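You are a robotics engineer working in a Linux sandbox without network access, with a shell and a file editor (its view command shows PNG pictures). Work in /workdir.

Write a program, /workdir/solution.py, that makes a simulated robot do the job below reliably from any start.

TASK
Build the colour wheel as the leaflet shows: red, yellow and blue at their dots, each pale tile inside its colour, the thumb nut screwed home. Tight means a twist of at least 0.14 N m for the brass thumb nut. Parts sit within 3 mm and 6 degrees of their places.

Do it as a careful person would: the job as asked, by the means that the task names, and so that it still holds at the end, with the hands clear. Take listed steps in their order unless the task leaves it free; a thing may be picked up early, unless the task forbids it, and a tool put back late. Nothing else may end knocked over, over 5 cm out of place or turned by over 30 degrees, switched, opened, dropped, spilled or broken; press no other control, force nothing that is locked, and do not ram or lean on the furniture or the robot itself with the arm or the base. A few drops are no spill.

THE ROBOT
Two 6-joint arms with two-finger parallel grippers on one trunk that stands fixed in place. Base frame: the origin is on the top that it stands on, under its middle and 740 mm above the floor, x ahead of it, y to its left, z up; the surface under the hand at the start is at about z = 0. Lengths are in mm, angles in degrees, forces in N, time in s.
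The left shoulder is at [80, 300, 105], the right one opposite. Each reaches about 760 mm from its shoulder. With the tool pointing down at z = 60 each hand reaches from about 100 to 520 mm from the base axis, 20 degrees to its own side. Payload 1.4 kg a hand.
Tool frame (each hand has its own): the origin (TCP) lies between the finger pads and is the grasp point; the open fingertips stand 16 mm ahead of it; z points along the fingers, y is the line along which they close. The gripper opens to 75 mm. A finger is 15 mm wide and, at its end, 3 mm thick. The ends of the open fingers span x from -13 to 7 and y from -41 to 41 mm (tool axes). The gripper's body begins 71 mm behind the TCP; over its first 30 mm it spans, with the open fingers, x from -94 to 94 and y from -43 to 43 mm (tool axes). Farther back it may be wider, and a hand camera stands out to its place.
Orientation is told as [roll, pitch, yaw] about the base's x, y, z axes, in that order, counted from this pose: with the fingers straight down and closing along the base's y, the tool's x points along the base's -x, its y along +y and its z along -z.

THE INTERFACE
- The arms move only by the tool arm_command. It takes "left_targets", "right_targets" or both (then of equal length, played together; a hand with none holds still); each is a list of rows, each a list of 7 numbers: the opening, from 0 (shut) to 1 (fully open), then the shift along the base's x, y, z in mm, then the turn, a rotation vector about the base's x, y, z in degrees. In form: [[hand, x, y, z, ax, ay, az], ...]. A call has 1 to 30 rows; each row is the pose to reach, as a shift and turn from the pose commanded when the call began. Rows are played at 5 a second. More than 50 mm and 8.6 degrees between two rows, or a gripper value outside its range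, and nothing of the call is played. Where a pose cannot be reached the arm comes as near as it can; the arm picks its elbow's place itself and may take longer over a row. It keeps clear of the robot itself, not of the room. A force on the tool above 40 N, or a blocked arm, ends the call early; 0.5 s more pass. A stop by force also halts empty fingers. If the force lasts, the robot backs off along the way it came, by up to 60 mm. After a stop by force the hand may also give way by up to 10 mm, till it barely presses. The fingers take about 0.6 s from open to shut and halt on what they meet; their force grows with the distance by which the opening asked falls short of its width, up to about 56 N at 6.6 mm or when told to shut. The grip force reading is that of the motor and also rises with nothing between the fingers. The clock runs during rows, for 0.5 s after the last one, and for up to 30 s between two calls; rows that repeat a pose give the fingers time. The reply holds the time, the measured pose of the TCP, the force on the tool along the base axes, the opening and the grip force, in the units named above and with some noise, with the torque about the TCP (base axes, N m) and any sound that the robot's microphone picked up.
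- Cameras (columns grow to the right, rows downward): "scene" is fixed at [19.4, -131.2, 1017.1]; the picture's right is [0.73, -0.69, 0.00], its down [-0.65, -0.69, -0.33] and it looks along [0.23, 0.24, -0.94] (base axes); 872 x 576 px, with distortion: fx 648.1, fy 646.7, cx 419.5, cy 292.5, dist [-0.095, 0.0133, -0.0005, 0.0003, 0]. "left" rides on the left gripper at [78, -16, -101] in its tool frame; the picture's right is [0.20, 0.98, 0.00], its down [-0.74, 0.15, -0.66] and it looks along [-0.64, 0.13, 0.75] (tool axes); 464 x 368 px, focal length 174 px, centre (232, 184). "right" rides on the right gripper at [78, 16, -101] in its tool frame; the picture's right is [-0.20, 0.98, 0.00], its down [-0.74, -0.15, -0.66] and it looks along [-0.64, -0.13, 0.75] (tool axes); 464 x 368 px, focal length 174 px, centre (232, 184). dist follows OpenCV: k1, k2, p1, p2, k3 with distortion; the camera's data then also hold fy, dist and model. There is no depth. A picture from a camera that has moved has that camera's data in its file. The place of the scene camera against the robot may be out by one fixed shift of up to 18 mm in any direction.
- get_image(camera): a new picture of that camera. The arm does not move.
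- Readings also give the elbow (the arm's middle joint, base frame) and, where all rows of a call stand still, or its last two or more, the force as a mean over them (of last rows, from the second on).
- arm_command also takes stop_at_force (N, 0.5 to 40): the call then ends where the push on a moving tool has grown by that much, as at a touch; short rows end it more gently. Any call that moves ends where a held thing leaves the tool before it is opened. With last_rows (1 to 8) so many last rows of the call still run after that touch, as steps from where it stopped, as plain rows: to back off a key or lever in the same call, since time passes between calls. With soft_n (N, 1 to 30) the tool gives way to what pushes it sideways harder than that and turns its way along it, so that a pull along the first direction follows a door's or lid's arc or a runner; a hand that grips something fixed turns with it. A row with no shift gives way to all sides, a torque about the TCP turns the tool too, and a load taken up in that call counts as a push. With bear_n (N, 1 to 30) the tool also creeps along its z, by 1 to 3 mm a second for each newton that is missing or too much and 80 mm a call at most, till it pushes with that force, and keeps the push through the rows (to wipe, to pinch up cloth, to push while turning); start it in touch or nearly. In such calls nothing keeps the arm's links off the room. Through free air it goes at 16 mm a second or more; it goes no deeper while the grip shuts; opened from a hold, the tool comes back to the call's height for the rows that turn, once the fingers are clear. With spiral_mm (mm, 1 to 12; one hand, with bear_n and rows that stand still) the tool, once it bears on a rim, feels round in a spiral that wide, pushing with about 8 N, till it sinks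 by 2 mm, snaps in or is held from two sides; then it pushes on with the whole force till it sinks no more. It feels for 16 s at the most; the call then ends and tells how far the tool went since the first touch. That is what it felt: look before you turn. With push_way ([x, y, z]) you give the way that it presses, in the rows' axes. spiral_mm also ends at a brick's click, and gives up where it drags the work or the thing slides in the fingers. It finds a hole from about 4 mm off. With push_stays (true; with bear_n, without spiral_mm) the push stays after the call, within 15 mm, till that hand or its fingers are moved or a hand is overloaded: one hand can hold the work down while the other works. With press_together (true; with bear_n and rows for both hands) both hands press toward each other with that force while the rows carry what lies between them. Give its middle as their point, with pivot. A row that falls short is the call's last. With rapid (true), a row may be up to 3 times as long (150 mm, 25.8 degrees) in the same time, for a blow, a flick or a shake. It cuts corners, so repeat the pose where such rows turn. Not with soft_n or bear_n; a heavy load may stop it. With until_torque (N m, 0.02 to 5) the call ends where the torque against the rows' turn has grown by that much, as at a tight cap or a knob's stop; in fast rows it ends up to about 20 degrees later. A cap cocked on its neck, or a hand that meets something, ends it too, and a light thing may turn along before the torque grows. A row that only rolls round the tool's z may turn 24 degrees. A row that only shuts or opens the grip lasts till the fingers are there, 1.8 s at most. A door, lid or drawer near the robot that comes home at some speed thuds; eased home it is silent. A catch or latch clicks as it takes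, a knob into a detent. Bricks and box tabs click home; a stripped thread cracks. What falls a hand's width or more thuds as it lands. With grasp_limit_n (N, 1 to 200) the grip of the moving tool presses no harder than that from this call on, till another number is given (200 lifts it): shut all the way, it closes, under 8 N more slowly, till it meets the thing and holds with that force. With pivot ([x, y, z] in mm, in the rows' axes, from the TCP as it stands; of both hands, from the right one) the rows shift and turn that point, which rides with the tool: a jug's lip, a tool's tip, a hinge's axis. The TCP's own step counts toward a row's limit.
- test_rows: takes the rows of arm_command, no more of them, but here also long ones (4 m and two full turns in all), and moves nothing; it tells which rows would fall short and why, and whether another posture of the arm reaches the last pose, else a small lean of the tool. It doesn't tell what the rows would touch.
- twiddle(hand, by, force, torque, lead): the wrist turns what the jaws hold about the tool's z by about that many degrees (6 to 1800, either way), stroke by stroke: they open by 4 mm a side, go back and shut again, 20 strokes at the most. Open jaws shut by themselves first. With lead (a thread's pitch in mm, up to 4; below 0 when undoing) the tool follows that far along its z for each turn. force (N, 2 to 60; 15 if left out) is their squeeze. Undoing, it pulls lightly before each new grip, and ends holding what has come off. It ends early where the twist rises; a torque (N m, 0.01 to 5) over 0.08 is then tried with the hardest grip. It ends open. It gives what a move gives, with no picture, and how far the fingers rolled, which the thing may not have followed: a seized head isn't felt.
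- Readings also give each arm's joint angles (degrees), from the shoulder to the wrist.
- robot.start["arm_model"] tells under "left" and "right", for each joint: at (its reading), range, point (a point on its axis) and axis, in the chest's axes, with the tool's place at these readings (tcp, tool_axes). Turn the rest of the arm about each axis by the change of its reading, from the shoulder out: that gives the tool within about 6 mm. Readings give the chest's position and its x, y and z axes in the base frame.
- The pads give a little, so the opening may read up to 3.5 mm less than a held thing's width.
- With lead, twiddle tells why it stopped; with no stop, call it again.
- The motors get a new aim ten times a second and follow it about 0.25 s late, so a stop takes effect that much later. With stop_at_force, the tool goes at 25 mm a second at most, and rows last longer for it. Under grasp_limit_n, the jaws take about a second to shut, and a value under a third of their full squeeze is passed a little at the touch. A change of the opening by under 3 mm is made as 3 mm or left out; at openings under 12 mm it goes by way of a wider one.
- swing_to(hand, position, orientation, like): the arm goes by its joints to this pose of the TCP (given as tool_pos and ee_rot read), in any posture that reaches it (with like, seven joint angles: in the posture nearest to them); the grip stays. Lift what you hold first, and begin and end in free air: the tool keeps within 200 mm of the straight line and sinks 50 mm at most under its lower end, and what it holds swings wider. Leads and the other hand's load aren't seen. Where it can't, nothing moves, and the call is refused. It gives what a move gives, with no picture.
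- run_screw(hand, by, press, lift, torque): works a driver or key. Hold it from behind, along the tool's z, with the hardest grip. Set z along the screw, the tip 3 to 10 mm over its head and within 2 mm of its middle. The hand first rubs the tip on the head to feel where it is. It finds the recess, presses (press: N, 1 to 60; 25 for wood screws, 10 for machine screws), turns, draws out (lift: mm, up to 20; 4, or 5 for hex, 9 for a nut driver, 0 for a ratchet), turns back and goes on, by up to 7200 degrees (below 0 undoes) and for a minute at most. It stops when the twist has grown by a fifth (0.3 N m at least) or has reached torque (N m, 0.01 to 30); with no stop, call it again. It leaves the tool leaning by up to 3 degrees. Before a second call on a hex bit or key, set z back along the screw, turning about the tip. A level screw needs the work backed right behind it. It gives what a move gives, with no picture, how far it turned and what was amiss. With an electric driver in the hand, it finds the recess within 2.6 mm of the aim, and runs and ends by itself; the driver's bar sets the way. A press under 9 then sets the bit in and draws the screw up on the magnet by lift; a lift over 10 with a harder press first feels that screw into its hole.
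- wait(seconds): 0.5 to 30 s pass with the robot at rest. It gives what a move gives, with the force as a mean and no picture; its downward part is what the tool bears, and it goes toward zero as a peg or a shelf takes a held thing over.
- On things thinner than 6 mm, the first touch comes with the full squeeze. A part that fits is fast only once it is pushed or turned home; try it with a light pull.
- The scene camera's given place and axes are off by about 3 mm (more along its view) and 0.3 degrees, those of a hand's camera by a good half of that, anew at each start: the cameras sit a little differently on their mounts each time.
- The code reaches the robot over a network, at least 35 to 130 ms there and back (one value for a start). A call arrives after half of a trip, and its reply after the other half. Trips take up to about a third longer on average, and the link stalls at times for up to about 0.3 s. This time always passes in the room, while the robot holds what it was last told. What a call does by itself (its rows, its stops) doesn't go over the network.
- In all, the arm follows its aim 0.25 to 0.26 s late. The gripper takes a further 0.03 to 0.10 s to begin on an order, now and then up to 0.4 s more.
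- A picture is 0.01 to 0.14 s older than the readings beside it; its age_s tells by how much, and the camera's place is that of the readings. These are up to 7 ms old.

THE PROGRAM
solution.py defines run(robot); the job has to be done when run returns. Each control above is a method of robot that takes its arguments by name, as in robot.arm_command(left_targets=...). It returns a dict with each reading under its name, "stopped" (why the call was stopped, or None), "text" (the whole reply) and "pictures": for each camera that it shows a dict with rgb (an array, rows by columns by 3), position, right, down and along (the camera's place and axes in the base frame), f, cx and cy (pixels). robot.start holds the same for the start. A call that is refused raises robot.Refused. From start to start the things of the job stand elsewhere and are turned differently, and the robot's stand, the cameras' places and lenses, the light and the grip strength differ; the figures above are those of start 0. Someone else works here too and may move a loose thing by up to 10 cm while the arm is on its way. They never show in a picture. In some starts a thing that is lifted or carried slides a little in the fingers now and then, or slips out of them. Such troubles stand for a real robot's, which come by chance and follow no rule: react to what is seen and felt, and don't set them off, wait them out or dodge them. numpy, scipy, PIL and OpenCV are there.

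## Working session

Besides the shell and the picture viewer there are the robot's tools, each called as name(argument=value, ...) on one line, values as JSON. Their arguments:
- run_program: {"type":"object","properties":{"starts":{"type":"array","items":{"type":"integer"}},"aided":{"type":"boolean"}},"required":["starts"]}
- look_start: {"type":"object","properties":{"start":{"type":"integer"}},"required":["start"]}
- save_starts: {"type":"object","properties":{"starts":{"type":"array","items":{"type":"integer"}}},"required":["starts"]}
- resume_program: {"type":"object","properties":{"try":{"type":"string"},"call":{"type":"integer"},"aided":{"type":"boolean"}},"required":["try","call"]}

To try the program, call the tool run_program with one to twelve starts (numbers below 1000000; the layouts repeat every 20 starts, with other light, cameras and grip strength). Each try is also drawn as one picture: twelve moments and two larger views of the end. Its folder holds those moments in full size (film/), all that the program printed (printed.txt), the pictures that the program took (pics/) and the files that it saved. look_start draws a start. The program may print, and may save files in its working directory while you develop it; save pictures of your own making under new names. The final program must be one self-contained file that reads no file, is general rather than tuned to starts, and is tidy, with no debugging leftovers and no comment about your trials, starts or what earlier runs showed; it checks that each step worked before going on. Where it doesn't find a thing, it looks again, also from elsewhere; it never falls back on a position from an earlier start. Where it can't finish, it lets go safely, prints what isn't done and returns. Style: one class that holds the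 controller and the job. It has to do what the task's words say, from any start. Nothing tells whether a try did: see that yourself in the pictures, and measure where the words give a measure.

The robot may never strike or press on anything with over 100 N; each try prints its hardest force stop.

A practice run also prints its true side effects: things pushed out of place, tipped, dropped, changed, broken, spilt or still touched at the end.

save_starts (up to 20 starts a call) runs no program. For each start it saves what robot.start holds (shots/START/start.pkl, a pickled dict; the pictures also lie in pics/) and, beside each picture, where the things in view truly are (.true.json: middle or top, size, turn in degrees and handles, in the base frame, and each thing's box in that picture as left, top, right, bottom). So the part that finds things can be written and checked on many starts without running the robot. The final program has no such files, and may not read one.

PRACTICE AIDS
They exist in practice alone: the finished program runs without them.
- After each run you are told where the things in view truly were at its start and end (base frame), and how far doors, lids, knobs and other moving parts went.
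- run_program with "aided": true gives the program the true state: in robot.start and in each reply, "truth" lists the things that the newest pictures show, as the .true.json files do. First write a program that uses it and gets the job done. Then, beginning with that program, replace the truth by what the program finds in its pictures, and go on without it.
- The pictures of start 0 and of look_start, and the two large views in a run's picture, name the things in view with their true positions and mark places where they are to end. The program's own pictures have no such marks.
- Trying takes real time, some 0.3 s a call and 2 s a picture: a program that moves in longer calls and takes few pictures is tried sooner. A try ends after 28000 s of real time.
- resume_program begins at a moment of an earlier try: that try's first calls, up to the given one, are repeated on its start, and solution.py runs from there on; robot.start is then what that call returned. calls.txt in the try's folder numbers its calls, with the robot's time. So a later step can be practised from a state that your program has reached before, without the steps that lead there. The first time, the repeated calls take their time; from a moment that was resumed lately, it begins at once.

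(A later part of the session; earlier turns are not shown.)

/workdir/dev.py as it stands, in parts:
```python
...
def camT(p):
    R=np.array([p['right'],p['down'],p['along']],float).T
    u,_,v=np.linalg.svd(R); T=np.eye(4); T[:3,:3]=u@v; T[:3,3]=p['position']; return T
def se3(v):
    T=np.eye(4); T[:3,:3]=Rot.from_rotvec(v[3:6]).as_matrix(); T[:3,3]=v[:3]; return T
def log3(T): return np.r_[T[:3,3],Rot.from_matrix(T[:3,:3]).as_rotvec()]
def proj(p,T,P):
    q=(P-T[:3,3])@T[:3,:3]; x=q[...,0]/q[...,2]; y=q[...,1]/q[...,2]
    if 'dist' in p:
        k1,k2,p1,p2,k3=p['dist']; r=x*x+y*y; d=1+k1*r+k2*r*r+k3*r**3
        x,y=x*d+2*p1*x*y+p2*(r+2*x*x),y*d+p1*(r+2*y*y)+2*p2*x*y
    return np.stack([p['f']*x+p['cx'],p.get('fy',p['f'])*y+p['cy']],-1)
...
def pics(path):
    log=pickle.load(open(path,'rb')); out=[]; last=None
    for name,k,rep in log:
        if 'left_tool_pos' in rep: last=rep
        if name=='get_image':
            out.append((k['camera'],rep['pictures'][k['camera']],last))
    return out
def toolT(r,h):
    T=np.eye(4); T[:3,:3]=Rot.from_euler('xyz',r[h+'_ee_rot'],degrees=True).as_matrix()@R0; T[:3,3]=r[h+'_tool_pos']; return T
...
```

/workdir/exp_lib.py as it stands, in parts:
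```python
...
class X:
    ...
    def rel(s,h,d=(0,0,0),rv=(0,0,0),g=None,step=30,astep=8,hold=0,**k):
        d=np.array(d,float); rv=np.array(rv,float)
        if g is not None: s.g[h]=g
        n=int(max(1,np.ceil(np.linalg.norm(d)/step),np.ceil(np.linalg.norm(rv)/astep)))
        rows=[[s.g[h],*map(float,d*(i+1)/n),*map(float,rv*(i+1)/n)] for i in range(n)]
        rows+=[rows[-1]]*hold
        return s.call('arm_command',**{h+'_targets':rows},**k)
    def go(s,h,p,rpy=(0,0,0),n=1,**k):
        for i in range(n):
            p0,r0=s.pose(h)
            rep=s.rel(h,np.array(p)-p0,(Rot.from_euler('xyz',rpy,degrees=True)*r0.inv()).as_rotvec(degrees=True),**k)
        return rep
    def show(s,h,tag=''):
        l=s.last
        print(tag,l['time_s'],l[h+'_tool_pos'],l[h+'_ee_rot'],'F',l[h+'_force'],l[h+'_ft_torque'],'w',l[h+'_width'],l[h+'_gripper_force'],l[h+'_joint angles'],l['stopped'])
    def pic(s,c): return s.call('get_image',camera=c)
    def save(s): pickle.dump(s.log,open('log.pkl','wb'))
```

View /workdir/tmp/a.png

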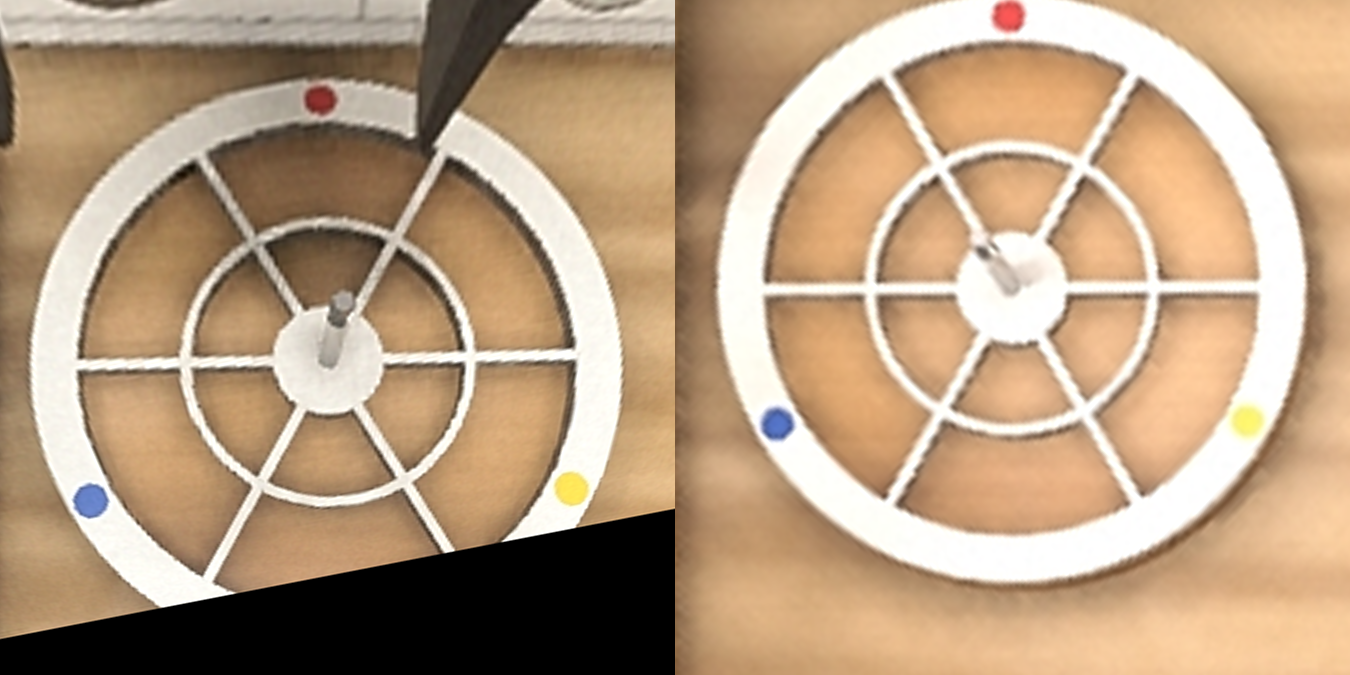

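```bash
cd /workdir; cat > fitb.py <<'EOF'
from dev import *
np.set_printoptions(precision=2,suppress=True,linewidth=170)
def board_edges(par):
    Ro,Ri,Ra,Rb,Rh,w=par
    P=[];N=[];Tn=[]
    for r0,r,s in ((116,Ro,1),(97,Ri,-1),(57,Ra,1),(53,Rb,-1),(21,Rh,1)):
        for k in range(6):
            m=np.degrees(5/r0)
            a=np.radians(60*k+np.linspace(-30+m,30-m,max(4,int(r0/3.5))))
            u=np.c_[np.cos(a),np.sin(a),0*a]; P.append(u*r); N.append(u*s)
    for k in range(6):
        a=np.radians(30+60*k); u=np.array([np.cos(a),np.sin(a),0]); v=np.array([-u[1],u[0],0])
        rr=np.r_[np.linspace(25,50,8),np.linspace(61,94,10)]
        for s in (1,-1):
            P.append(rr[:,None]*u+s*w/2*v); N.append(np.tile(s*v,(len(rr),1)))
    return np.vstack(P),np.vstack(N)
def search(p,T,P,N,rng,ch):
    uv=proj(p,T,P); t=np.cross([0,0,1],N); d=proj(p,T,P+t*.5)-uv; n=np.c_[d[:,1],-d[:,0]]; n/=np.linalg.norm(n,axis=1)[:,None]
    n*=np.sign(((proj(p,T,P+N*.5)-uv)*n).sum(1))[:,None]
    s=np.arange(-rng-1,rng+1.01,.5); tt=np.c_[-n[:,1],n[:,0]]
    pr=0
    for o in (-1,0,1):
        q=uv[:,None]+n[:,None]*s[None,:,None]+o*tt[:,None]
        pr=pr+map_coordinates(ch,[q[...,1],q[...,0]],order=1,cval=np.nan)/3
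    g=(pr[:,:-2]-pr[:,2:]); g=np.nan_to_num(g); s=s[1:-1]
    k=np.argmax(g[:,1:-1],1)+1; i=np.arange(len(k)); a,b,c=g[i,k-1],g[i,k],g[i,k+1]
    off=s[k]+.5*np.clip((a-c)/(2*(a-2*b+c)-1e-9),-1,1)
    ok=(b>12)&(b>=a)&(b>=c)&np.isfinite(pr).all(1)
    dk=map_coordinates(p['dark'],[uv[:,1],uv[:,0]],order=0,cval=1)
    return uv+n*off[:,None],n,ok&(dk==0)
def prep(p):
    im=p['rgb'].astype(np.float32)
    dark=(im.max(2)<85).astype(np.uint8); dark=cv2.morphologyEx(dark,cv2.MORPH_OPEN,np.ones((3,3)))
    p['dark']=cv2.dilate(dark,np.ones((9,9)))
    if 'dist' not in p: p['dark'][250:]=1
    p['ch']=cv2.GaussianBlur(im[...,2],(0,0),.7)
def fit(p,T,par,rngs=(14,10,6,4,2,2)):
    P,N=board_edges(par)
    for rng in rngs:
        q,n,ok=search(p,T,P,N,rng,p['ch'])
        f=lambda v:((proj(p,T@se3(v),P[ok])-q[ok])*n[ok]).sum(1)
        r=least_squares(f,np.zeros(6),loss='cauchy',f_scale=max(.4,rng/4),x_scale=[1,1,1,.01,.01,.01]); T=T@se3(r.x)
    return T,q,n,ok,r.fun
if __name__=='__main__':
    L=pics('runs/003_start0/log.pkl'); par=np.array([116,97.5,57.5,53.5,21.5,4.])
    B=se3([374,117,14,0,0,np.radians(1)]); out=[]
    for h,p,r in L:
        if h!='left': continue
        prep(p); Tn=np.linalg.inv(B)@camT(p); best=None
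        for d in ([-8,4,0],[0,0,0],[-8,-5,0],[-14,4,0],[-8,12,0]):
            T,q,n,ok,res=fit(p,se3(np.r_[-np.array(d),0,0,0])@Tn,par)
            sc=(abs(res)<.7).sum()
            if best is None or sc>best[0]: best=(sc,T,q,n,ok,res)
        sc,T,q,n,ok,res=best
        E=B@T@np.linalg.inv(camT(p)); To=toolT(r,h); Tt=E@To
        print(sc,ok.sum(),'%.2f'%np.median(abs(res)),np.array(r[h+'_joint angles'])[[0,1,3,4,5,6]],'dTCP',Tt[:3,3]-To[:3,3],'rot',np.degrees(log3(E)[3:]))
        if sc>300: out.append([p,T,q,n,ok,r])
    for it in range(2):
        def f(v):
            P,N=board_edges(np.r_[116,v[:5]]); o=[]
            for i,(p,T,q,n,ok,r) in enumerate(out):
                p=dict(p,f=v[5],cx=v[6],cy=v[7])
                o.append(((proj(p,T@se3(v[8+6*i:14+6*i]),P[ok])-q[ok])*n[ok]).sum(1))
            return np.concatenate(o)
        r=least_squares(f,np.r_[par[1:],173.7,232,184,np.zeros(6*len(out))],loss='cauchy',f_scale=.4,x_scale='jac')
        print(r.x[:8],np.median(abs(r.fun)))
        break
    pickle.dump([(B@T@se3(r.x[8+6*i:14+6*i]),camT(p),rr) for i,(p,T,q,n,ok,rr) in enumerate(out)],open('tmp/poses.pkl','wb'))
EOF
time python3 fitb.py
```

```text
596 612 0.14 [27.2 30.3 65.  84.8 90.2 27.1] dTCP [ 1.35 -3.61 -5.97] rot [-1.25 -3.75 -0.53]
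631 647 0.14 [26.9 31.8 62.6 85.6 90.2 27.1] dTCP [ 0.45 -5.14 -6.1 ] rot [-1.26 -3.73 -0.72]
626 640 0.15 [27.2 31.6 64.2 85.4 90.2 27.1] dTCP [ 1.45 -3.78 -6.57] rot [-1.22 -3.59 -0.52]
621 641 0.15 [26.7 30.5 66.  84.8 90.2 26.7] dTCP [ 0.37 -5.22 -6.45] rot [-1.22 -3.65 -0.77]
600 618 0.15 [27.  30.5 65.6 84.9 90.2 26.8] dTCP [ 1.47 -3.2  -6.36] rot [-1.22 -3.67 -0.49]
600 614 0.13 [27.1 30.7 63.2 86.5 90.2 26.8] dTCP [ 1.35 -3.52 -6.46] rot [-1.25 -3.73 -0.48]
634 651 0.14 [27.1 30.6 64.1 85.7 90.2 26.8] dTCP [ 1.14 -3.44 -6.16] rot [-1.21 -3.66 -0.5 ]
580 604 0.14 [27.1 30.3 68.5 82.  90.2 27.1] dTCP [ 1.35 -3.32 -6.64] rot [-1.12 -3.7  -0.52]
561 584 0.16 [31.3 30.5 65.9 82.9 89.5 -8.7] dTCP [ 2.16 -6.75 -6.03] rot [-1.46 -3.75 -0.42]
589 607 0.15 [ 35.3  27.6  71.7  81.   90.1 -45. ] dTCP [  0.97 -10.52  -5.51] rot [-1.86 -3.33 -0.46]
613 628 0.14 [ 37.1  20.6  80.8  78.1  89.9 -83.2] dTCP [ -0.87 -12.38  -3.1 ] rot [-1.92 -3.19 -0.38]
614 630 0.14 [ 33.4  29.4  68.6  81.8  89.9 -26.7] dTCP [  0.93 -10.33  -6.03] rot [-1.74 -3.51 -0.84]
569 593 0.15 [26.9 30.2 67.6 82.6 89.9 27. ] dTCP [ 1.02 -4.03 -6.51] rot [-1.18 -3.55 -0.65]
525 545 0.16 [23.9 24.1 76.4 79.4 90.3 64.3] dTCP [-1.74 -3.01 -4.7 ] rot [-0.89 -3.85 -0.78]
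628 651 0.16 [23.5 18.8 83.6 77.4 90.3 93.7] dTCP [-3.22 -3.19 -3.15] rot [-0.89 -3.78 -0.79]
541 557 0.14 [24.7 39.9 55.  85.3 89.8 24.4] dTCP [ 0.98 -2.14 -6.73] rot [-0.96 -4.02 -0.42]
561 570 0.17 [31.7 17.2 89.4 73.2 89.8 31.3] dTCP [ 1.57 -5.38 -5.43] rot [-1.52 -3.56 -0.5 ]
597 603 0.14 [40.6 26.6 76.3 77.3 90.  40.7] dTCP [ 0.34 -7.27 -5.73] rot [-2.07 -3.27 -0.5 ]
537 548 0.19 [17.7 22.8 81.5 75.4 90.3 17.8] dTCP [ 0.97 -3.02 -5.47] rot [-0.71 -3.77 -0.73]
617 628 0.13 [22.2 25.7 65.3 87.6 90.1 21.5] dTCP [ 1.36 -2.02 -5.61] rot [-0.92 -3.87 -0.48]
667 675 0.13 [24.1 26.4 64.6 87.6 90.1 23.8] dTCP [ 1.2  -2.59 -5.38] rot [-1.01 -3.81 -0.51]
453 453 0.15 [ 0.2 26.3 65.8 87.5 90.2  0. ] dTCP [-0.54  1.31 -4.2 ] rot [ 0.66 -4.17 -0.71]
227 228 0.09 [-12.   27.9  64.4  87.7  90.2 -11.7] dTCP [-0.39  5.86 -2.99] rot [ 1.27 -3.45 -0.93]
[ 97.97  57.91  54.04  21.82   4.08 173.78 231.5  183.63] 0.08979543350044925
real	0m12.582s
user	0m14.608s
sys	0m0.288s
```

```bash
cd /workdir; cat > kin.py <<'EOF'
from dev import *
np.set_printoptions(precision=2,suppress=True,linewidth=170)
J=[0,1,3,4,5,6]
class Kin:
    def __init__(s,start,h):
        m=start['arm_model'][h]; s.h=h
        s.at=np.radians(np.array(m['at'])[J]); s.ax=np.array(m['axis'])[J]; s.ax/=np.linalg.norm(s.ax,axis=1)[:,None]
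        s.pt=np.array(m['point'])[J]+start['chest position']
        s.T0=np.eye(4); A=np.array(m['tool_axes']).T; u,_,v=np.linalg.svd(A); s.T0[:3,:3]=u@v; s.T0[:3,3]=np.array(m['tcp'])+start['chest position']
    def fk(s,q,jac=False):
        T=np.eye(4); ax=[];pt=[]
        for a,p,d in zip(s.ax,s.pt,q-s.at):
            ax.append(T[:3,:3]@a); pt.append(T[:3,:3]@p+T[:3,3])
            M=np.eye(4); M[:3,:3]=cv2.Rodrigues(a*d)[0]; M[:3,3]=p-M[:3,:3]@p; T=T@M
        T=T@s.T0
        if jac:
            ax=np.array(ax); return T,np.vstack([np.cross(ax,T[:3,3]-np.array(pt)).T,ax.T])
        return T
    def ik(s,T,q):
        q=q.copy()
        for i in range(30):
            C,Jm=s.fk(q,True); e=np.r_[T[:3,3]-C[:3,3],cv2.Rodrigues(T[:3,:3]@C[:3,:3].T)[0].ravel()]
            q+=np.linalg.solve(Jm,e)
            if abs(e).max()<1e-6: break
        return q
    def q(s,r): return s.ik(toolT(r,s.h),np.radians(np.array(r[s.h+'_joint angles'])[J]))
if __name__=='__main__':
    log=pickle.load(open('runs/003_start0/log.pkl','rb')); st=log[0][2]; h='left'; K=Kin(st,h)
    print(toolT(st,h)); print(K.T0)
    C=toolT(st,h)
    for name,k,r in log[1:]:
        if name!='arm_command' or h+'_targets' not in k: continue
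        row=np.array(k[h+'_targets'][-1]); C=C.copy(); C[:3,3]+=row[1:4]; C[:3,:3]=Rot.from_rotvec(row[4:],degrees=True).as_matrix()@C[:3,:3]
        q=K.q(r); qc=K.ik(C,q); _,Jm=K.fk(q,True)
        tau=Jm.T@np.r_[np.array(r[h+'_force'])/1000,r[h+'_ft_torque']]
        print('%5.1f'%r['time_s'],np.degrees(q),abs(np.degrees(q)-np.array(r[h+'_joint angles'])[J]).max().round(2),np.degrees(qc-q),tau[:3])
EOF
python3 kin.py | sed -n '1,62p'
```

```text
[[ -1.    -0.    -0.02 395.7 ]
 [ -0.     1.    -0.01 294.9 ]
 [  0.02  -0.01  -1.   116.7 ]
 [  0.     0.     0.     1.  ]]
[[ -1.    -0.    -0.02 395.9 ]
 [ -0.     1.    -0.01 294.9 ]
 [  0.02  -0.01  -1.   116.8 ]
 [  0.     0.     0.     1.  ]]
  1.8 [26.91 29.49 65.75 84.35 89.64 26.8 ] 0.11 [ 0.18  0.58 -0.45  0.28  0.36  0.28] [ 0.16 -0.1   0.15]
  2.6 [26.97 30.12 65.1  84.68 89.82 27.17] 0.1 [ 0.3   0.53 -0.27  0.24  0.53  0.2 ] [0.4  0.29 1.02]
  3.5 [27.17 30.32 65.   84.86 90.13 27.17] 0.08 [0.21 0.27 0.04 0.01 0.4  0.12] [-0.22  0.3   0.74]
  4.3 [27.2  30.25 65.11 84.73 90.18 27.09] 0.11 [ 0.1   0.09  0.23 -0.09  0.22  0.11] [0.15 0.03 0.38]
  5.2 [27.19 30.22 65.14 84.73 90.18 27.09] 0.18 [ 0.05  0.36 -0.17  0.03  0.22  0.05] [-0.26 -0.09  0.55]
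  6.0 [27.11 30.43 64.71 84.94 90.18 27.11] 0.07 [ 0.06  0.39 -0.13 -0.04  0.22 -0.04] [0.09 0.44 1.  ]
  6.9 [27.   30.72 64.41 85.   90.27 27.1 ] 0.11 [ 0.11  0.35 -0.2   0.03  0.13 -0.09] [0.06 0.62 1.72]
  7.7 [27.07 30.9  64.22 85.01 90.27 27.07] 0.07 [-0.03  0.42 -0.4   0.16  0.13 -0.13] [0.2  0.35 1.  ]
  8.5 [27.   31.15 63.73 85.21 90.18 27.1 ] 0.05 [-0.02  0.43 -0.3   0.09  0.22 -0.22] [0.09 0.48 1.05]
  9.3 [27.08 31.41 63.39 85.29 90.18 27.08] 0.09 [-0.17  0.42 -0.35  0.16  0.22 -0.27] [0.18 0.99 1.74]
 10.1 [26.97 31.71 62.75 85.54 90.22 27.06] 0.15 [-0.12  0.37 -0.11  0.05  0.18 -0.31] [-0.02  0.95  1.41]
 10.9 [26.95 31.76 62.67 85.57 90.22 27.05] 0.07 [-0.17  0.57 -0.42  0.16  0.18 -0.36] [-0.05  0.44  0.86]
 11.9 [26.95 31.76 62.67 85.57 90.22 27.05] 0.07 [-0.1   0.32 -0.03  0.02  0.18 -0.3 ] [0.29 0.42 0.92]
 12.7 [26.97 31.74 62.69 85.56 90.22 27.07] 0.09 [-0.06  0.08  0.35 -0.12  0.18 -0.26] [-0.06  0.06  0.28]
 13.5 [27.03 31.67 62.86 85.47 90.22 27.03] 0.07 [-0.05 -0.1   0.58 -0.17  0.18 -0.15] [-0.01 -0.12 -0.26]
 14.3 [27.06 31.64 62.98 85.46 90.18 27.06] 0.08 [-0.02 -0.32  0.84 -0.29  0.22 -0.11] [ 0.13 -0.07 -0.44]
 15.2 [27.08 31.63 63.   85.46 90.18 27.08] 0.1 [ 0.03 -0.56  1.21 -0.42  0.22 -0.07] [ 0.32 -0.04 -0.62]
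 16.0 [27.1  31.5  63.84 85.32 90.22 27.09] 0.24 [ 0.07 -0.68  0.75 -0.43  0.18 -0.02] [-0.29 -0.54 -0.86]
 16.8 [27.14 31.61 64.11 85.48 90.17 27.03] 0.09 [ 0.1  -1.03  0.85 -0.71  0.23  0.1 ] [-0.03 -0.38 -1.03]
 17.6 [27.15 31.59 64.18 85.44 90.17 27.04] 0.06 [ 0.15 -1.25  1.16 -0.81  0.23  0.16] [-0.2  -0.58 -0.84]
 18.6 [27.13 31.44 64.49 85.41 90.21 27.02] 0.09 [ 0.05 -1.23  1.04 -0.84  0.19  0.05] [-0.29 -0.11 -0.77]
 19.4 [27.05 31.16 65.07 85.11 90.21 27.05] 0.37 [-0.01 -1.07  0.66 -0.61  0.19 -0.1 ] [ 0.05 -0.02 -0.79]
 20.2 [27.01 31.04 65.31 85.07 90.17 27.  ] 0.11 [-0.09 -1.08  0.6  -0.64  0.23 -0.18] [-0.07 -0.35 -0.88]
 21.1 [26.97 31.08 65.25 85.14 90.26 27.07] 0.15 [-0.18 -1.24  0.85 -0.77  0.15 -0.37] [-0.1   0.08 -0.17]
 21.9 [26.89 30.89 65.39 85.06 90.21 26.99] 0.19 [-0.23 -1.17  0.9  -0.76  0.19 -0.42] [ 0.07 -0.49 -0.99]
 22.7 [26.85 30.61 65.93 84.79 90.22 26.84] 0.23 [-0.31 -1.02  0.54 -0.56  0.19 -0.4 ] [-0.25 -0.27 -0.99]
 23.6 [26.8  30.71 65.8  84.92 90.17 26.79] 0.1 [-0.39 -1.24  0.86 -0.74  0.23 -0.48] [ 0.05 -0.07 -0.49]
 24.4 [26.68 30.53 65.97 84.84 90.22 26.68] 0.04 [-0.4  -1.17  0.87 -0.73  0.18 -0.49] [ 0.08 -0.2  -0.43]
 25.3 [26.72 30.51 65.98 84.85 90.22 26.71] 0.05 [-0.31 -1.03  0.68 -0.68  0.18 -0.4 ] [ 0.03 -0.11 -0.5 ]
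 26.1 [26.71 30.5  65.97 84.87 90.22 26.7 ] 0.07 [-0.17 -0.9   0.5  -0.63  0.18 -0.26] [ 0.25  0.16 -0.34]
 26.9 [26.76 30.52 65.93 84.88 90.22 26.76] 0.07 [-0.1  -0.81  0.36 -0.58  0.18 -0.19] [ 0.06  0.03 -0.24]
 27.8 [26.78 30.41 66.1  84.83 90.22 26.77] 0.1 [ 0.01 -0.57  0.   -0.46  0.18 -0.08] [-0.07 -0.03 -0.17]
 28.6 [26.85 30.42 66.08 84.83 90.22 26.75] 0.18 [ 0.07 -0.46 -0.17 -0.4   0.18  0.08] [-0.17  0.22  0.36]
 29.4 [26.95 30.49 65.94 84.91 90.22 26.74] 0.06 [ 0.1  -0.4  -0.21 -0.41  0.18  0.21] [-0.16  0.25  0.24]
 30.2 [27.   30.53 65.77 84.95 90.26 26.79] 0.06 [ 0.18 -0.32 -0.24 -0.39  0.14  0.28] [0.18 0.67 0.77]
 31.0 [27.06 30.43 65.69 84.9  90.26 26.86] 0.09 [ 0.24 -0.09 -0.35 -0.27  0.14  0.35] [-0.16  0.14  0.47]
 32.0 [27.06 30.51 65.12 85.03 90.22 26.86] 0.12 [ 0.24 -0.13 -0.07 -0.15  0.18  0.35] [-0.06  0.48  0.69]
 32.8 [27.08 30.43 65.11 85.03 90.27 26.88] 0.21 [ 0.22 -0.01 -0.36  0.1   0.13  0.33] [0.18 0.65 0.84]
 33.6 [27.03 30.5  64.62 85.42 90.18 26.83] 0.22 [ 0.27 -0.04 -0.16 -0.03  0.22  0.38] [0.03 0.1  0.68]
 34.5 [27.05 30.55 64.25 85.65 90.22 26.85] 0.15 [ 0.25 -0.04 -0.08 -0.    0.18  0.35] [-0.29  0.32  0.57]
 35.3 [27.05 30.6  63.76 86.   90.27 26.85] 0.1 [ 0.25 -0.05  0.1  -0.1   0.13  0.35] [-0.39  0.04  0.73]
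 36.1 [27.03 30.6  63.75 86.09 90.22 26.82] 0.05 [ 0.27 -0.01 -0.18  0.06  0.18  0.38] [-0.09  0.41  0.62]
 37.0 [27.06 30.58 63.71 86.24 90.18 26.75] 0.11 [ 0.24  0.06 -0.45  0.17  0.22  0.45] [-0.21  0.68  0.94]
 37.8 [27.09 30.58 63.33 86.45 90.27 26.79] 0.13 [ 0.21  0.12 -0.38  0.22  0.13  0.41] [0.09 0.29 0.8 ]
 38.7 [27.09 30.58 63.3  86.47 90.27 26.79] 0.12 [ 0.21  0.06 -0.04 -0.06  0.13  0.41] [-0.08  0.2   0.64]
 39.5 [27.1  30.62 63.27 86.47 90.27 26.8 ] 0.08 [ 0.2  -0.02  0.29 -0.31  0.13  0.4 ] [-0.08  0.26  0.57]
 40.4 [27.07 30.49 63.45 86.28 90.22 26.77] 0.15 [ 0.23  0.06  0.41 -0.38  0.18  0.43] [-0.3  -0.24 -0.52]
 41.2 [27.12 30.56 63.57 86.23 90.27 26.82] 0.07 [ 0.18 -0.06  0.6  -0.58  0.13  0.38] [-0.09 -0.02 -0.2 ]
 42.0 [27.14 30.61 63.52 86.23 90.27 26.84] 0.07 [ 0.16 -0.15  0.94 -0.84  0.13  0.37] [-0.1  -0.34 -0.43]
 42.9 [27.11 30.41 64.32 85.71 90.22 26.81] 0.22 [ 0.19  0.01  0.44 -0.57  0.18  0.4 ] [-0.04 -0.23 -0.42]
 43.7 [27.14 30.41 64.32 85.71 90.22 26.84] 0.22 [ 0.16 -0.03  0.73 -0.83  0.18  0.36] [-0.19 -0.57 -0.98]
 44.5 [27.13 30.45 64.33 85.57 90.27 26.83] 0.23 [ 0.17 -0.12  1.01 -0.94  0.13  0.37] [ 0.12 -0.56 -0.49]
 45.5 [27.13 30.29 68.69 81.65 90.13 27.03] 0.11 [ 0.13 -0.62  0.34 -0.39  0.01  0.43] [ 0.13 -0.29 -0.61]
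 46.3 [27.13 30.19 68.6  82.01 90.26 27.13] 0.11 [ 0.08 -1.08 -0.17 -0.23 -0.25  0.39] [-0.18  0.1  -0.87]
```

```bash
cd /workdir; cat > fitk.py <<'EOF'
from kin import *
log=pickle.load(open('runs/003_start0/log.pkl','rb')); st=log[0][2]; h='left'; K=Kin(st,h)
D=pickle.load(open('tmp/poses.pkl','rb'))
X0=np.linalg.inv(toolT(st,h))@camT(st['pictures'][h])
Q=[K.ik(Tn@np.linalg.inv(X0),K.q(r)) for T,Tn,r in D]
def res(v,show=False):
    o=[]
    for (T,Tn,r),q in zip(D,Q):
        Tt=K.fk(q); _,Jm=K.fk(q,True)
        lever=Jm[2]/400
        dq=np.radians(v[:6]+np.r_[0,v[12:15]*lever[1:4],0,0])
        P=K.fk(q+dq)@X0@se3(np.r_[v[6:9],np.radians(v[9:12])])
        Tb=se3(np.r_[v[15:18],0,0,0])@T
        a=P@np.linalg.inv(X0); b=Tb@np.linalg.inv(X0)
        e=np.r_[b[:3,3]-a[:3,3],np.degrees(log3(Tb@np.linalg.inv(P))[3:])]
        if show: print(e)
        o.append(e/[.5,.5,.3,.08,.08,.15])
    return np.r_[np.concatenate(o),v[:6]/5,v[6:9]/2,v[9:12]/.3,v[12:15]/pr,v[15:18]/[.5,.5,3]]
for pr in (1e-3,2):
    r=least_squares(res,np.zeros(18)); print(r.x,r.cost); print(np.sqrt(np.diag(np.linalg.inv(r.jac.T@r.jac))))
res(r.x,True)
EOF
python3 fitk.py
```

```text
[ 0.93 -1.46 -1.21 -0.98  0.59  0.16  2.38 -0.53  3.6  -0.13 -0.03 -0.19 -0.    0.    0.    6.08 -0.32 15.38] 287.31611402123315
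[0.07 0.1  0.34 0.31 0.03 0.3  0.63 1.13 1.3  0.03 0.19 0.22 0.   0.   0.   0.4  0.41 1.81]
[ 0.92 -4.09  2.05 -1.56  0.58  0.14  2.25 -0.94  4.56 -0.14 -0.03 -0.18 -2.35  3.39 -2.41  4.67  0.62 12.3 ] 227.20480127171888
[0.07 0.29 0.5  0.33 0.03 0.3  0.63 1.13 1.3  0.03 0.19 0.22 0.26 0.46 0.65 0.42 0.42 1.85]
[ 0.53  0.22  0.15 -0.06 -0.05  0.05]
[-0.38 -1.29  0.01 -0.08 -0.08 -0.14]
[ 0.52  0.06 -0.19 -0.03  0.07  0.07]
[-0.66 -1.49 -0.04 -0.03  0.03 -0.17]
[ 0.57  0.63  0.01 -0.06  0.03  0.09]
[ 0.68  0.16 -0.23 -0.05 -0.04  0.1 ]
[ 0.36  0.33  0.11 -0.03  0.04  0.08]
[ 0.11  0.7  -0.4   0.07  0.01  0.08]
[ 0.04  0.07 -0.16  0.09 -0.17  0.17]
[-0.72 -0.77 -0.49  0.07  0.01  0.13]
[-0.49 -0.61 -0.17  0.08 -0.01  0.2 ]
[-1.29 -1.96 -0.53  0.02 -0.06 -0.25]
[-0.15 -0.01 -0.4   0.    0.16 -0.07]
[-0.54 -0.38  0.29  0.05 -0.03 -0.21]
[-0.19 -0.19  0.53  0.04 -0.   -0.23]
[-0.25  2.55 -0.34 -0.05 -0.29  0.19]
[ 0.02 -1.58  0.25  0.17  0.18  0.06]
[ 0.21 -2.76 -0.28  0.02  0.03  0.07]
[-1.86  0.29  0.38 -0.04  0.2  -0.17]
[ 0.69  1.08  0.26 -0.02 -0.05  0.07]
[ 0.7   0.6   0.5   0.01 -0.04  0.05]
[-2.57  3.73  0.6  -0.09 -0.17 -0.15]
```

```bash
cd /workdir; cat > fitk.py <<'EOF'
from kin import *
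log=pickle.load(open('runs/003_start0/log.pkl','rb')); st=log[0][2]; h='left'; K=Kin(st,h)
D=pickle.load(open('tmp/poses.pkl','rb'))
X0=np.linalg.inv(toolT(st,h))@camT(st['pictures'][h])
Q=[K.ik(Tn@np.linalg.inv(X0),K.q(r)) for T,Tn,r in D]
C=se3([374,117,0,0,0,0])
def res(v,show=False):
    o=[]
    for (T,Tn,r),q in zip(D,Q):
        Tt=K.fk(q); _,Jm=K.fk(q,True)
        lever=Jm[2]/400
        dq=np.radians(v[:6]+np.r_[0,v[12:15]*lever[1:4],0,0])
        P=K.fk(q+dq)@X0@se3(np.r_[v[6:9],np.radians(v[9:12])])
        Tb=C@se3(np.r_[v[15:18],np.radians(v[18:21])])@np.linalg.inv(C)@T
        a=P@np.linalg.inv(X0); b=Tb@np.linalg.inv(X0)
        e=np.r_[b[:3,3]-a[:3,3],np.degrees(log3(Tb@np.linalg.inv(P))[3:])]
        if show: print(e,np.degrees(q))
        o.append(e/[.5,.5,.3,.08,.08,.15])
    return np.r_[np.concatenate(o),v[:6]/5,v[6:9]/2,v[9:12]/.3,v[12:15]/pr,v[15:18]/tp,v[18:21]/[pt,pt,.5]]
for pr,tp,pt in ((1e-3,1,1e-3),(1e-3,20,1e-3),(2,20,1e-3),(1e-3,20,3),(2,20,3)):
    r=least_squares(res,np.zeros(21)); print(r.x,r.cost)
res(r.x,True)
EOF
python3 fitk.py
```

```text
[ 1.21 -0.61  0.34 -3.39  0.51 -1.14  1.57 -1.64  4.51 -0.12 -0.06 -0.16 -0.    0.    0.    9.53 -4.36  1.82 -0.    0.   -1.62] 152.136106497712
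[-0.44  0.06 -0.55 -3.2   0.5  -1.21  1.36  2.16  0.4  -0.11 -0.06 -0.14 -0.    0.    0.   17.09  3.77  6.9  -0.    0.   -0.05] 72.05612879138488
[-0.43 -1.03  0.43 -3.22  0.5  -1.2   1.36  1.86  0.94 -0.12 -0.06 -0.14 -0.84  0.98 -0.58 15.89  4.34  6.77 -0.    0.   -0.05] 66.60843124341726
[-0.53  0.23 -0.66 -3.11  0.23 -1.28  1.35  2.12  0.45 -0.11 -0.05 -0.13 -0.    0.    0.   16.58  3.22  6.32 -0.17  0.25 -0.05] 64.01985014507652
[-0.52 -0.69  0.51 -3.15  0.22 -1.27  1.35  1.85  0.95 -0.13 -0.05 -0.13 -0.68  1.28 -0.76 15.33  3.85  5.87 -0.15  0.29 -0.05] 58.85105675156979
[ 0.38  0.36  0.22 -0.05 -0.02  0.05] [27.21 30.25 65.15 84.66 90.16 27.12]
[-0.56 -1.33  0.11 -0.06 -0.03 -0.14] [26.96 31.69 62.79 85.5  90.2  27.07]
[ 0.39  0.14 -0.06  0.01  0.08  0.07] [27.17 31.5  64.31 85.34 90.18 27.07]
[-0.7  -1.4   0.06  0.    0.03 -0.18] [26.68 30.42 66.12 84.76 90.2  26.72]
[ 0.48  0.77  0.11 -0.03  0.04  0.09] [27.05 30.49 65.7  84.83 90.18 26.83]
[ 0.41  0.4  -0.17 -0.04 -0.01  0.1 ] [27.07 30.63 63.23 86.48 90.19 26.81]
[ 0.16  0.5   0.18 -0.01  0.06  0.08] [27.1  30.58 64.15 85.6  90.2  26.83]
[ 0.23  0.63 -0.28  0.1   0.02  0.07] [27.13 30.23 68.59 81.96 90.14 27.09]
[ 0.21  0.49  0.1   0.07 -0.12  0.17] [31.33 30.49 65.88 82.88 89.44 -8.84]
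[-0.2   0.08 -0.14  0.03  0.02  0.13] [ 35.25  27.69  71.59  81.04  90.09 -45.01]
[ 0.13  0.5   0.01  0.01 -0.    0.2 ] [ 37.09  20.61  80.8   78.05  89.94 -83.15]
[-0.9  -1.31 -0.19 -0.02 -0.03 -0.25] [ 33.41  29.35  68.51  81.86  89.91 -26.68]
[-0.12 -0.07 -0.3   0.01  0.18 -0.07] [27.04 29.89 67.85 82.33 89.93 27.08]
[-0.63 -0.69  0.08  0.06 -0.04 -0.21] [23.95 24.09 76.42 79.35 90.24 64.39]
[-0.3  -0.47  0.12  0.06 -0.04 -0.23] [23.47 18.74 83.76 77.3  90.26 93.8 ]
[ 0.01  0.91 -0.21  0.05 -0.12  0.19] [24.68 39.85 55.14 85.23 89.75 24.44]
[ 0.58  0.21 -0.02  0.03  0.01  0.06] [31.7  17.11 89.54 73.08 89.74 31.34]
[-0.13 -0.08  0.19 -0.06 -0.01  0.07] [40.57 26.57 76.34 77.19 89.99 40.74]
[-0.38 -1.06  0.04 -0.05  0.13 -0.17] [17.65 22.81 81.57 75.32 90.25 17.75]
[ 0.51  1.01 -0.04 -0.05 -0.05  0.08] [22.23 25.64 65.32 87.54 90.1  21.58]
[ 0.37  0.83  0.28 -0.02 -0.02  0.05] [24.1  26.33 64.67 87.55 90.08 23.83]
[ 0.05 -0.42 -0.09 -0.   -0.12 -0.15] [ 0.19 26.27 65.82 87.49 90.14  0.01]
```

```bash
cd /workdir; grep -h '"name"' shots/*/pics/*.true.json | grep -o '"name": "[^"]*"' | sort | uniq -c; python3 - <<'EOF'
import json,glob
seen={}
for f in sorted(glob.glob('shots/*/pics/*.true.json')):
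    for t in json.load(open(f))['things']:
        if 'tray' in t['name']: seen[t['name']]=t
print(seen)
EOF
cat > exp_body.py <<'EOF'
def run(robot):
    x=X(robot)
    T={t['name']:t for t in robot.start['truth']}
    b=np.array(T['colour wheel board']['centre']); b[2]=0
    def at(n,z): c=np.array(T[n]['centre'],float); c[2]=z; return c
    try:
        for h,names in (('left',['large blue tile','small pale purple tile','wooden spacer']),('right',['large red tile','small pale orange tile','black pointer','brass thumb nut'])):
            sg=1 if h=='left' else -1
            for yaw in (0,-70,-120):
                x.go(h,b+[0,sg*30,110],(0,0,sg*yaw),n=1); x.pic(h)
            for n in names:
                x.go(h,at(n,90))
                for yaw in (0,70,-70):
                    x.go(h,at(n,62),(0,0,yaw),n=2); x.show(h,n); x.pic(h)
                x.go(h,at(n,62),(0,-25,0),n=2); x.pic(h)
                x.go(h,at(n,62),(0,25,0),n=2); x.pic(h)
                x.go(h,at(n,90))
            if h=='left':
                x.go(h,[400,100,110],(0,-35,0),n=2); x.pic(h)
                x.go(h,[430,-40,100],(0,-35,0),n=2); x.pic(h)
                x.go(h,[430,-40,110],(0,-55,0),n=2); x.pic(h)
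                x.go(h,[430,60,150],(0,-65,0),n=2); x.pic(h)
                x.go(h,[400,120,150],(0,-65,0),n=2); x.pic(h)
                x.go(h,[330,330,120],(0,0,0),n=1)
                for g in (0.5,0.3,0.2,0,1):
                    x.rel(h,g=g,hold=3); x.show(h,'grip'); x.pic(h)
    finally:
        x.save()
EOF
cat exp_lib.py exp_body.py > solution.py
```

```text
     60 "name": "black pointer"
     60 "name": "brass thumb nut"
     60 "name": "colour wheel board"
     60 "name": "large blue tile"
     57 "name": "large green tile"
     60 "name": "large orange tile"
     60 "name": "large purple tile"
     60 "name": "large red tile"
     60 "name": "large yellow tile"
     57 "name": "small pale blue tile"
     60 "name": "small pale green tile"
     57 "name": "small pale orange tile"
     60 "name": "small pale purple tile"
     57 "name": "small pale red tile"
     60 "name": "small pale yellow tile"
      3 "name": "tile and pointer tray"
      9 "name": "tile tray"
     60 "name": "wooden spacer"
{'tile tray': {'name': 'tile tray', 'centre': [349.0, 279.0, 7.0], 'size': [250.0, 300.0, 13.0], 'yaw': -91.0, 'tilt': 0, 'foot_top_z': [0.0, 13.0], 'box': [207, 332, 426, 500]}, 'tile and pointer tray': {'name': 'tile and pointer tray', 'centre': [288.0, -235.0, 7.0], 'size': [250.0, 300.0, 13.0], 'yaw': -95.0, 'tilt': 0, 'foot_top_z': [0.0, 13.0], 'box': [471, 325, 779, 581]}}
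```

run_program(starts=[6,13], aided=true)

```text
start 6: the program ran to its end; ended at 171 s after 157 calls; force stops 0; side effects: none; picture: runs/004_start6/film.png
truly, at the start (base frame, mm): colour wheel board middle [268.0, 48.0, 34.0], turned -97.0 degrees; large red tile middle [293.0, -188.0, 18.0], turned -81.0 degrees; large orange tile middle [404.0, 381.0, 18.0], turned -102.0 degrees; large yellow tile middle [223.0, 381.0, 18.0], turned 80.0 degrees; large green tile middle [195.0, -189.0, 18.0], turned -95.0 degrees; large blue tile middle [310.0, 377.0, 18.0], turned -76.0 degrees; large purple tile middle [394.0, -186.0, 18.0], turned 97.0 degrees; small pale red tile middle [216.0, 261.0, 18.0], turned -60.0 degrees; small pale orange tile middle [266.0, -283.0, 18.0], turned 6.0 degrees; small pale yellow tile middle [336.0, -279.0, 18.0], turned -169.0 degrees; small pale green tile middle [349.0, 264.0, 18.0], turned -110.0 degrees; small pale blue tile middle [196.0, -285.0, 18.0], turned -19.0 degrees; small pale purple tile middle [284.0, 260.0, 18.0], turned 70.0 degrees; wooden spacer middle [418.0, 260.0, 16.0], turned -90.0 degrees; black pointer middle [252.0, -340.0, 11.0], turned -89.0 degrees; brass thumb nut middle [399.0, -317.0, 11.0], turned 91.0 degrees
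truly, at the end (base frame, mm): colour wheel board middle [268.0, 48.0, 34.0], turned -97.0 degrees; large red tile middle [293.0, -188.0, 18.0], turned -81.0 degrees; large orange tile middle [404.0, 381.0, 18.0], turned -102.0 degrees; large yellow tile middle [223.0, 381.0, 18.0], turned 80.0 degrees; large green tile middle [195.0, -189.0, 18.0], turned -95.0 degrees; large blue tile middle [310.0, 377.0, 18.0], turned -76.0 degrees; large purple tile middle [394.0, -186.0, 18.0], turned 97.0 degrees; small pale red tile middle [216.0, 261.0, 18.0], turned -60.0 degrees; small pale orange tile middle [266.0, -283.0, 18.0], turned 6.0 degrees; small pale yellow tile middle [336.0, -279.0, 18.0], turned -169.0 degrees; small pale green tile middle [349.0, 264.0, 18.0], turned -110.0 degrees; small pale blue tile middle [196.0, -285.0, 18.0], turned -19.0 degrees; small pale purple tile middle [284.0, 260.0, 18.0], turned 70.0 degrees; wooden spacer middle [418.0, 260.0, 16.0], turned -90.0 degrees; black pointer middle [252.0, -340.0, 11.0], turned -89.0 degrees; brass thumb nut middle [399.0, -317.0, 11.0], turned 91.0 degrees
.7 [329.8, 331.2, 116.8] [0.1, 0.1, -0.6] F [-1.5, 0.0, -0.6] [0.0, 0.01, 0.03] w 23.0 0.1 [-5.5, 9.5, 0.0, 96.2, 74.4, 90.1, -6.2] None
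grip 83.3 [329.9, 331.1, 116.8] [0.1, 0.1, -0.7] F [-2.0, -0.5, 0.1] [-0.02, -0.01, 0.02] w 15.0 0.0 [-5.5, 9.5, 0.0, 96.2, 74.4, 90.1, -6.2] None
grip 84.9 [329.9, 331.0, 116.9] [0.1, 0.1, -0.7] F [-1.7, -0.6, -0.2] [0.0, 0.01, -0.01] w 0.0 45.6 [-5.5, 9.5, 0.0, 96.2, 74.4, 90.1, -6.2] None
grip 86.9 [330.0, 331.2, 116.9] [0.1, 0.1, -0.7] F [-0.5, -0.2, -0.8] [0.0, -0.01, 0.04] w 75.0 0.1 [-5.5, 9.5, 0.0, 96.2, 74.4, 90.1, -6.2] None
large red tile 99.9 [292.9, -188.1, 61.6] [-0.1, -0.1, -0.1] F [-2.1, -1.2, 1.3] [-0.04, -0.05, 0.02] w 75.0 0.1 [22.1, 7.5, 0.0, 111.1, 61.3, 90.2, 22.2] None
large red tile 103.1 [292.7, -188.7, 60.3] [0.2, 0.4, 70.1] F [1.2, -0.1, 0.8] [0.02, 0.0, -0.12] w 75.0 0.1 [31.7, 6.4, 0.0, 112.8, 61.2, 90.1, -38.3] None
large red tile 108.0 [292.5, -190.3, 60.9] [-0.4, -0.2, -70.0] F [1.7, 1.3, 0.4] [-0.05, 0.04, 0.04] w 75.0 0.0 [15.6, -1.0, 0.0, 120.3, 61.0, 90.2, 85.6] None
small pale orange tile 118.4 [265.6, -284.9, 60.2] [0.0, -0.1, 0.1] F [-0.1, 1.1, 0.4] [0.0, 0.05, -0.04] w 75.0 0.0 [3.5, -2.9, 0.0, 122.3, 60.5, 90.0, 3.4] None
small pale orange tile 121.6 [265.7, -283.3, 61.3] [-0.3, 0.4, 70.0] F [1.7, 0.3, -0.1] [0.04, -0.02, 0.0] w 75.0 0.1 [15.1, -7.7, 0.0, 126.5, 61.2, 90.5, -54.9] None
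small pale orange tile 126.5 [266.2, -283.0, 62.4] [0.0, -0.2, -70.3] F [2.9, -1.3, 0.4] [-0.05, -0.06, 0.05] w 75.0 0.0 [-6.1, -9.3, 0.0, 127.4, 61.7, 90.2, 64.2] None
black pointer 136.6 [251.8, -340.7, 61.3] [0.0, -0.1, 0.1] F [0.8, -0.4, 1.9] [0.0, 0.0, 0.0] w 75.0 0.0 [-9.8, -5.3, 0.0, 124.2, 61.0, 90.0, -9.9] None
black pointer 139.8 [249.3, -340.1, 59.8] [0.4, 0.6, 70.2] F [0.5, 1.2, -1.1] [-0.02, -0.03, -0.04] w 75.0 0.1 [0.7, -12.6, 0.0, 130.8, 62.3, 90.4, -69.5] None
black pointer 144.7 [251.3, -342.0, 61.5] [-0.4, 0.2, -70.1] F [2.0, -0.7, 1.4] [-0.02, 0.0, 0.07] w 75.0 0.1 [-21.9, -8.7, 0.0, 127.2, 61.8, 90.1, 48.2] None
brass thumb nut 155.2 [399.6, -315.5, 61.7] [0.2, -0.1, -0.1] F [0.1, -1.2, 0.2] [0.02, 0.02, -0.01] w 75.0 0.0 [-2.4, 25.8, 0.0, 87.3, 66.8, 89.8, -2.3] None
brass thumb nut 158.3 [398.9, -317.0, 60.5] [-0.1, 0.3, 70.4] F [3.5, 0.1, 0.2] [0.07, 0.04, 0.0] w 75.0 0.1 [4.1, 19.5, 0.0, 96.5, 64.1, 90.3, -66.3] None
brass thumb nut 163.5 [399.4, -317.7, 61.7] [-0.2, -0.3, -70.1] F [3.4, -0.4, 0.7] [-0.04, 0.04, 0.02] w 75.0 0.0 [-9.3, 20.4, 0.0, 94.8, 64.9, 90.4, 60.9] None

start 13: the program ran to its end; ended at 173 s after 157 calls; force stops 0; side effects: none; picture: runs/004_start13/film.png
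truly, at the start (base frame, mm): colour wheel board middle [343.0, -2.0, 34.0], turned -92.0 degrees; large red tile middle [353.0, -244.0, 18.0], turned -83.0 degrees; large orange tile middle [435.0, 335.0, 18.0], turned -98.0 degrees; large yellow tile middle [255.0, 324.0, 18.0], turned 84.0 degrees; large green tile middle [255.0, -242.0, 18.0], turned -97.0 degrees; large blue tile middle [358.0, 327.0, 18.0], turned -76.0 degrees; large purple tile middle [454.0, -247.0, 18.0], turned 95.0 degrees; small pale red tile middle [256.0, 204.0, 18.0], turned -56.0 degrees; small pale orange tile middle [323.0, -338.0, 18.0], turned 4.0 degrees; small pale yellow tile middle [392.0, -337.0, 18.0], turned -171.0 degrees; small pale green tile middle [388.0, 216.0, 18.0], turned -106.0 degrees; small pale blue tile middle [252.0, -337.0, 18.0], turned -21.0 degrees; small pale purple tile middle [323.0, 207.0, 18.0], turned 74.0 degrees; wooden spacer middle [457.0, 216.0, 16.0], turned -86.0 degrees; black pointer middle [307.0, -395.0, 11.0], turned -91.0 degrees; brass thumb nut middle [454.0, -377.0, 11.0], turned 89.0 degrees
truly, at the end (base frame, mm): colour wheel board middle [343.0, -2.0, 34.0], turned -92.0 degrees; large red tile middle [353.0, -244.0, 18.0], turned -83.0 degrees; large orange tile middle [435.0, 335.0, 18.0], turned -98.0 degrees; large yellow tile middle [255.0, 324.0, 18.0], turned 84.0 degrees; large green tile middle [255.0, -242.0, 18.0], turned -97.0 degrees; large blue tile middle [358.0, 327.0, 18.0], turned -76.0 degrees; large purple tile middle [454.0, -247.0, 18.0], turned 95.0 degrees; small pale red tile middle [256.0, 204.0, 18.0], turned -56.0 degrees; small pale orange tile middle [323.0, -338.0, 18.0], turned 4.0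 degrees; small pale yellow tile middle [392.0, -337.0, 18.0], turned -171.0 degrees; small pale green tile middle [388.0, 216.0, 18.0], turned -106.0 degrees; small pale blue tile middle [252.0, -337.0, 18.0], turned -21.0 degrees; small pale purple tile middle [323.0, 207.0, 18.0], turned 74.0 degrees; wooden spacer middle [457.0, 216.0, 16.0], turned -86.0 degrees; black pointer middle [347.0, -378.0, 11.0], turned -92.0 degrees; brass thumb nut middle [454.0, -377.0, 11.0], turned 89.0 degrees
2, 119.7] [0.2, -0.4, -0.1] F [-2.1, -1.8, -1.4] [0.02, -0.01, -0.02] w 22.9 0.1 [-5.6, 8.8, 0.0, 96.2, 74.5, 90.1, -5.7] None
grip 84.4 [329.2, 331.0, 119.8] [0.1, -0.4, -0.1] F [-2.0, -0.2, -0.9] [0.06, -0.04, 0.0] w 14.9 0.1 [-5.6, 8.8, 0.0, 96.2, 74.5, 90.1, -5.7] None
grip 86.1 [329.2, 331.0, 119.8] [0.1, -0.5, -0.1] F [-2.2, 0.1, -0.8] [0.02, -0.03, 0.05] w 0.0 38.5 [-5.6, 8.9, 0.0, 96.1, 74.5, 90.1, -5.7] None
grip 88.1 [329.3, 331.1, 119.9] [0.1, -0.5, -0.1] F [-0.8, -0.5, -0.4] [0.02, 0.0, 0.04] w 75.0 0.2 [-5.6, 8.9, 0.0, 96.1, 74.5, 90.1, -5.7] None
large red tile 100.6 [350.9, -245.6, 60.0] [0.1, 0.1, -0.2] F [-3.2, 0.7, -0.7] [-0.04, -0.07, 0.03] w 75.0 0.0 [9.2, 16.3, 0.0, 100.7, 63.0, 89.9, 9.4] None
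large red tile 103.9 [353.5, -244.3, 61.7] [-0.2, 0.0, 69.9] F [1.2, 0.6, -0.2] [0.01, 0.11, -0.02] w 75.0 0.0 [17.5, 12.8, 0.0, 104.9, 62.2, 90.1, -52.4] None
large red tile 108.9 [351.9, -244.9, 61.4] [-0.3, -0.3, -70.1] F [4.3, 1.5, -0.2] [0.01, 0.03, -0.02] w 75.0 0.1 [2.8, 9.6, 0.0, 108.8, 61.9, 90.4, 72.8] None
small pale orange tile 119.3 [323.0, -338.9, 63.4] [-0.1, -0.5, 0.2] F [1.0, 0.7, 1.4] [0.02, 0.04, -0.01] w 75.0 0.1 [-7.2, 9.3, 0.0, 108.6, 61.6, 90.1, -7.4] None
small pale orange tile 122.6 [320.2, -338.6, 58.0] [0.5, 0.7, 70.6] F [2.1, 0.6, -0.3] [-0.02, 0.03, -0.05] w 75.0 0.0 [0.9, 3.4, 0.0, 116.6, 60.6, 90.4, -69.7] None
small pale orange tile 127.6 [320.7, -338.8, 63.1] [-0.8, 0.0, -70.4] F [3.7, 0.2, 0.2] [-0.01, 0.05, 0.01] w 75.0 0.1 [-16.0, 5.6, 0.0, 113.0, 62.1, 90.5, 54.4] None
black pointer 138.0 [305.7, -395.6, 62.5] [0.0, -0.4, 0.3] F [-1.1, -0.6, -0.7] [0.01, 0.04, 0.0] w 75.0 0.0 [-18.3, 8.6, 0.0, 109.7, 61.4, 89.9, -18.6] None
black pointer 141.2 [307.1, -394.9, 62.1] [0.0, 0.0, 70.0] F [2.3, -1.7, -0.1] [-0.02, 0.06, -0.03] w 75.0 0.1 [-11.6, 1.0, 0.0, 118.1, 61.0, 90.0, -81.6] None
black pointer 146.3 [305.4, -395.7, 62.2] [-0.1, 0.2, -69.8] F [2.9, -1.2, 1.1] [-0.01, 0.06, 0.04] w 75.0 0.0 [-27.7, 6.9, 0.0, 111.8, 61.6, 90.0, 42.1] None
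brass thumb nut 157.4 [452.8, -376.0, 59.9] [0.3, 0.5, 0.1] F [-5.9, 1.2, -1.3] [-0.04, -0.03, -0.02] w 75.0 0.1 [-9.9, 41.0, 0.0, 63.7, 75.8, 89.8, -10.0] None
brass thumb nut 160.6 [455.5, -376.0, 61.9] [-0.1, 0.0, 70.4] F [5.9, -1.3, 0.8] [0.05, 0.03, -0.02] w 75.0 0.1 [-4.8, 32.1, 0.0, 77.6, 70.2, 90.1, -75.2] None
brass thumb nut 165.7 [452.9, -377.7, 62.3] [-0.4, 0.1, -69.9] F [6.4, -1.3, 0.3] [0.0, 0.06, -0.04] w 75.0 0.1 [-16.2, 35.8, 0.0, 71.7, 72.8, 90.2, 53.7] None
```

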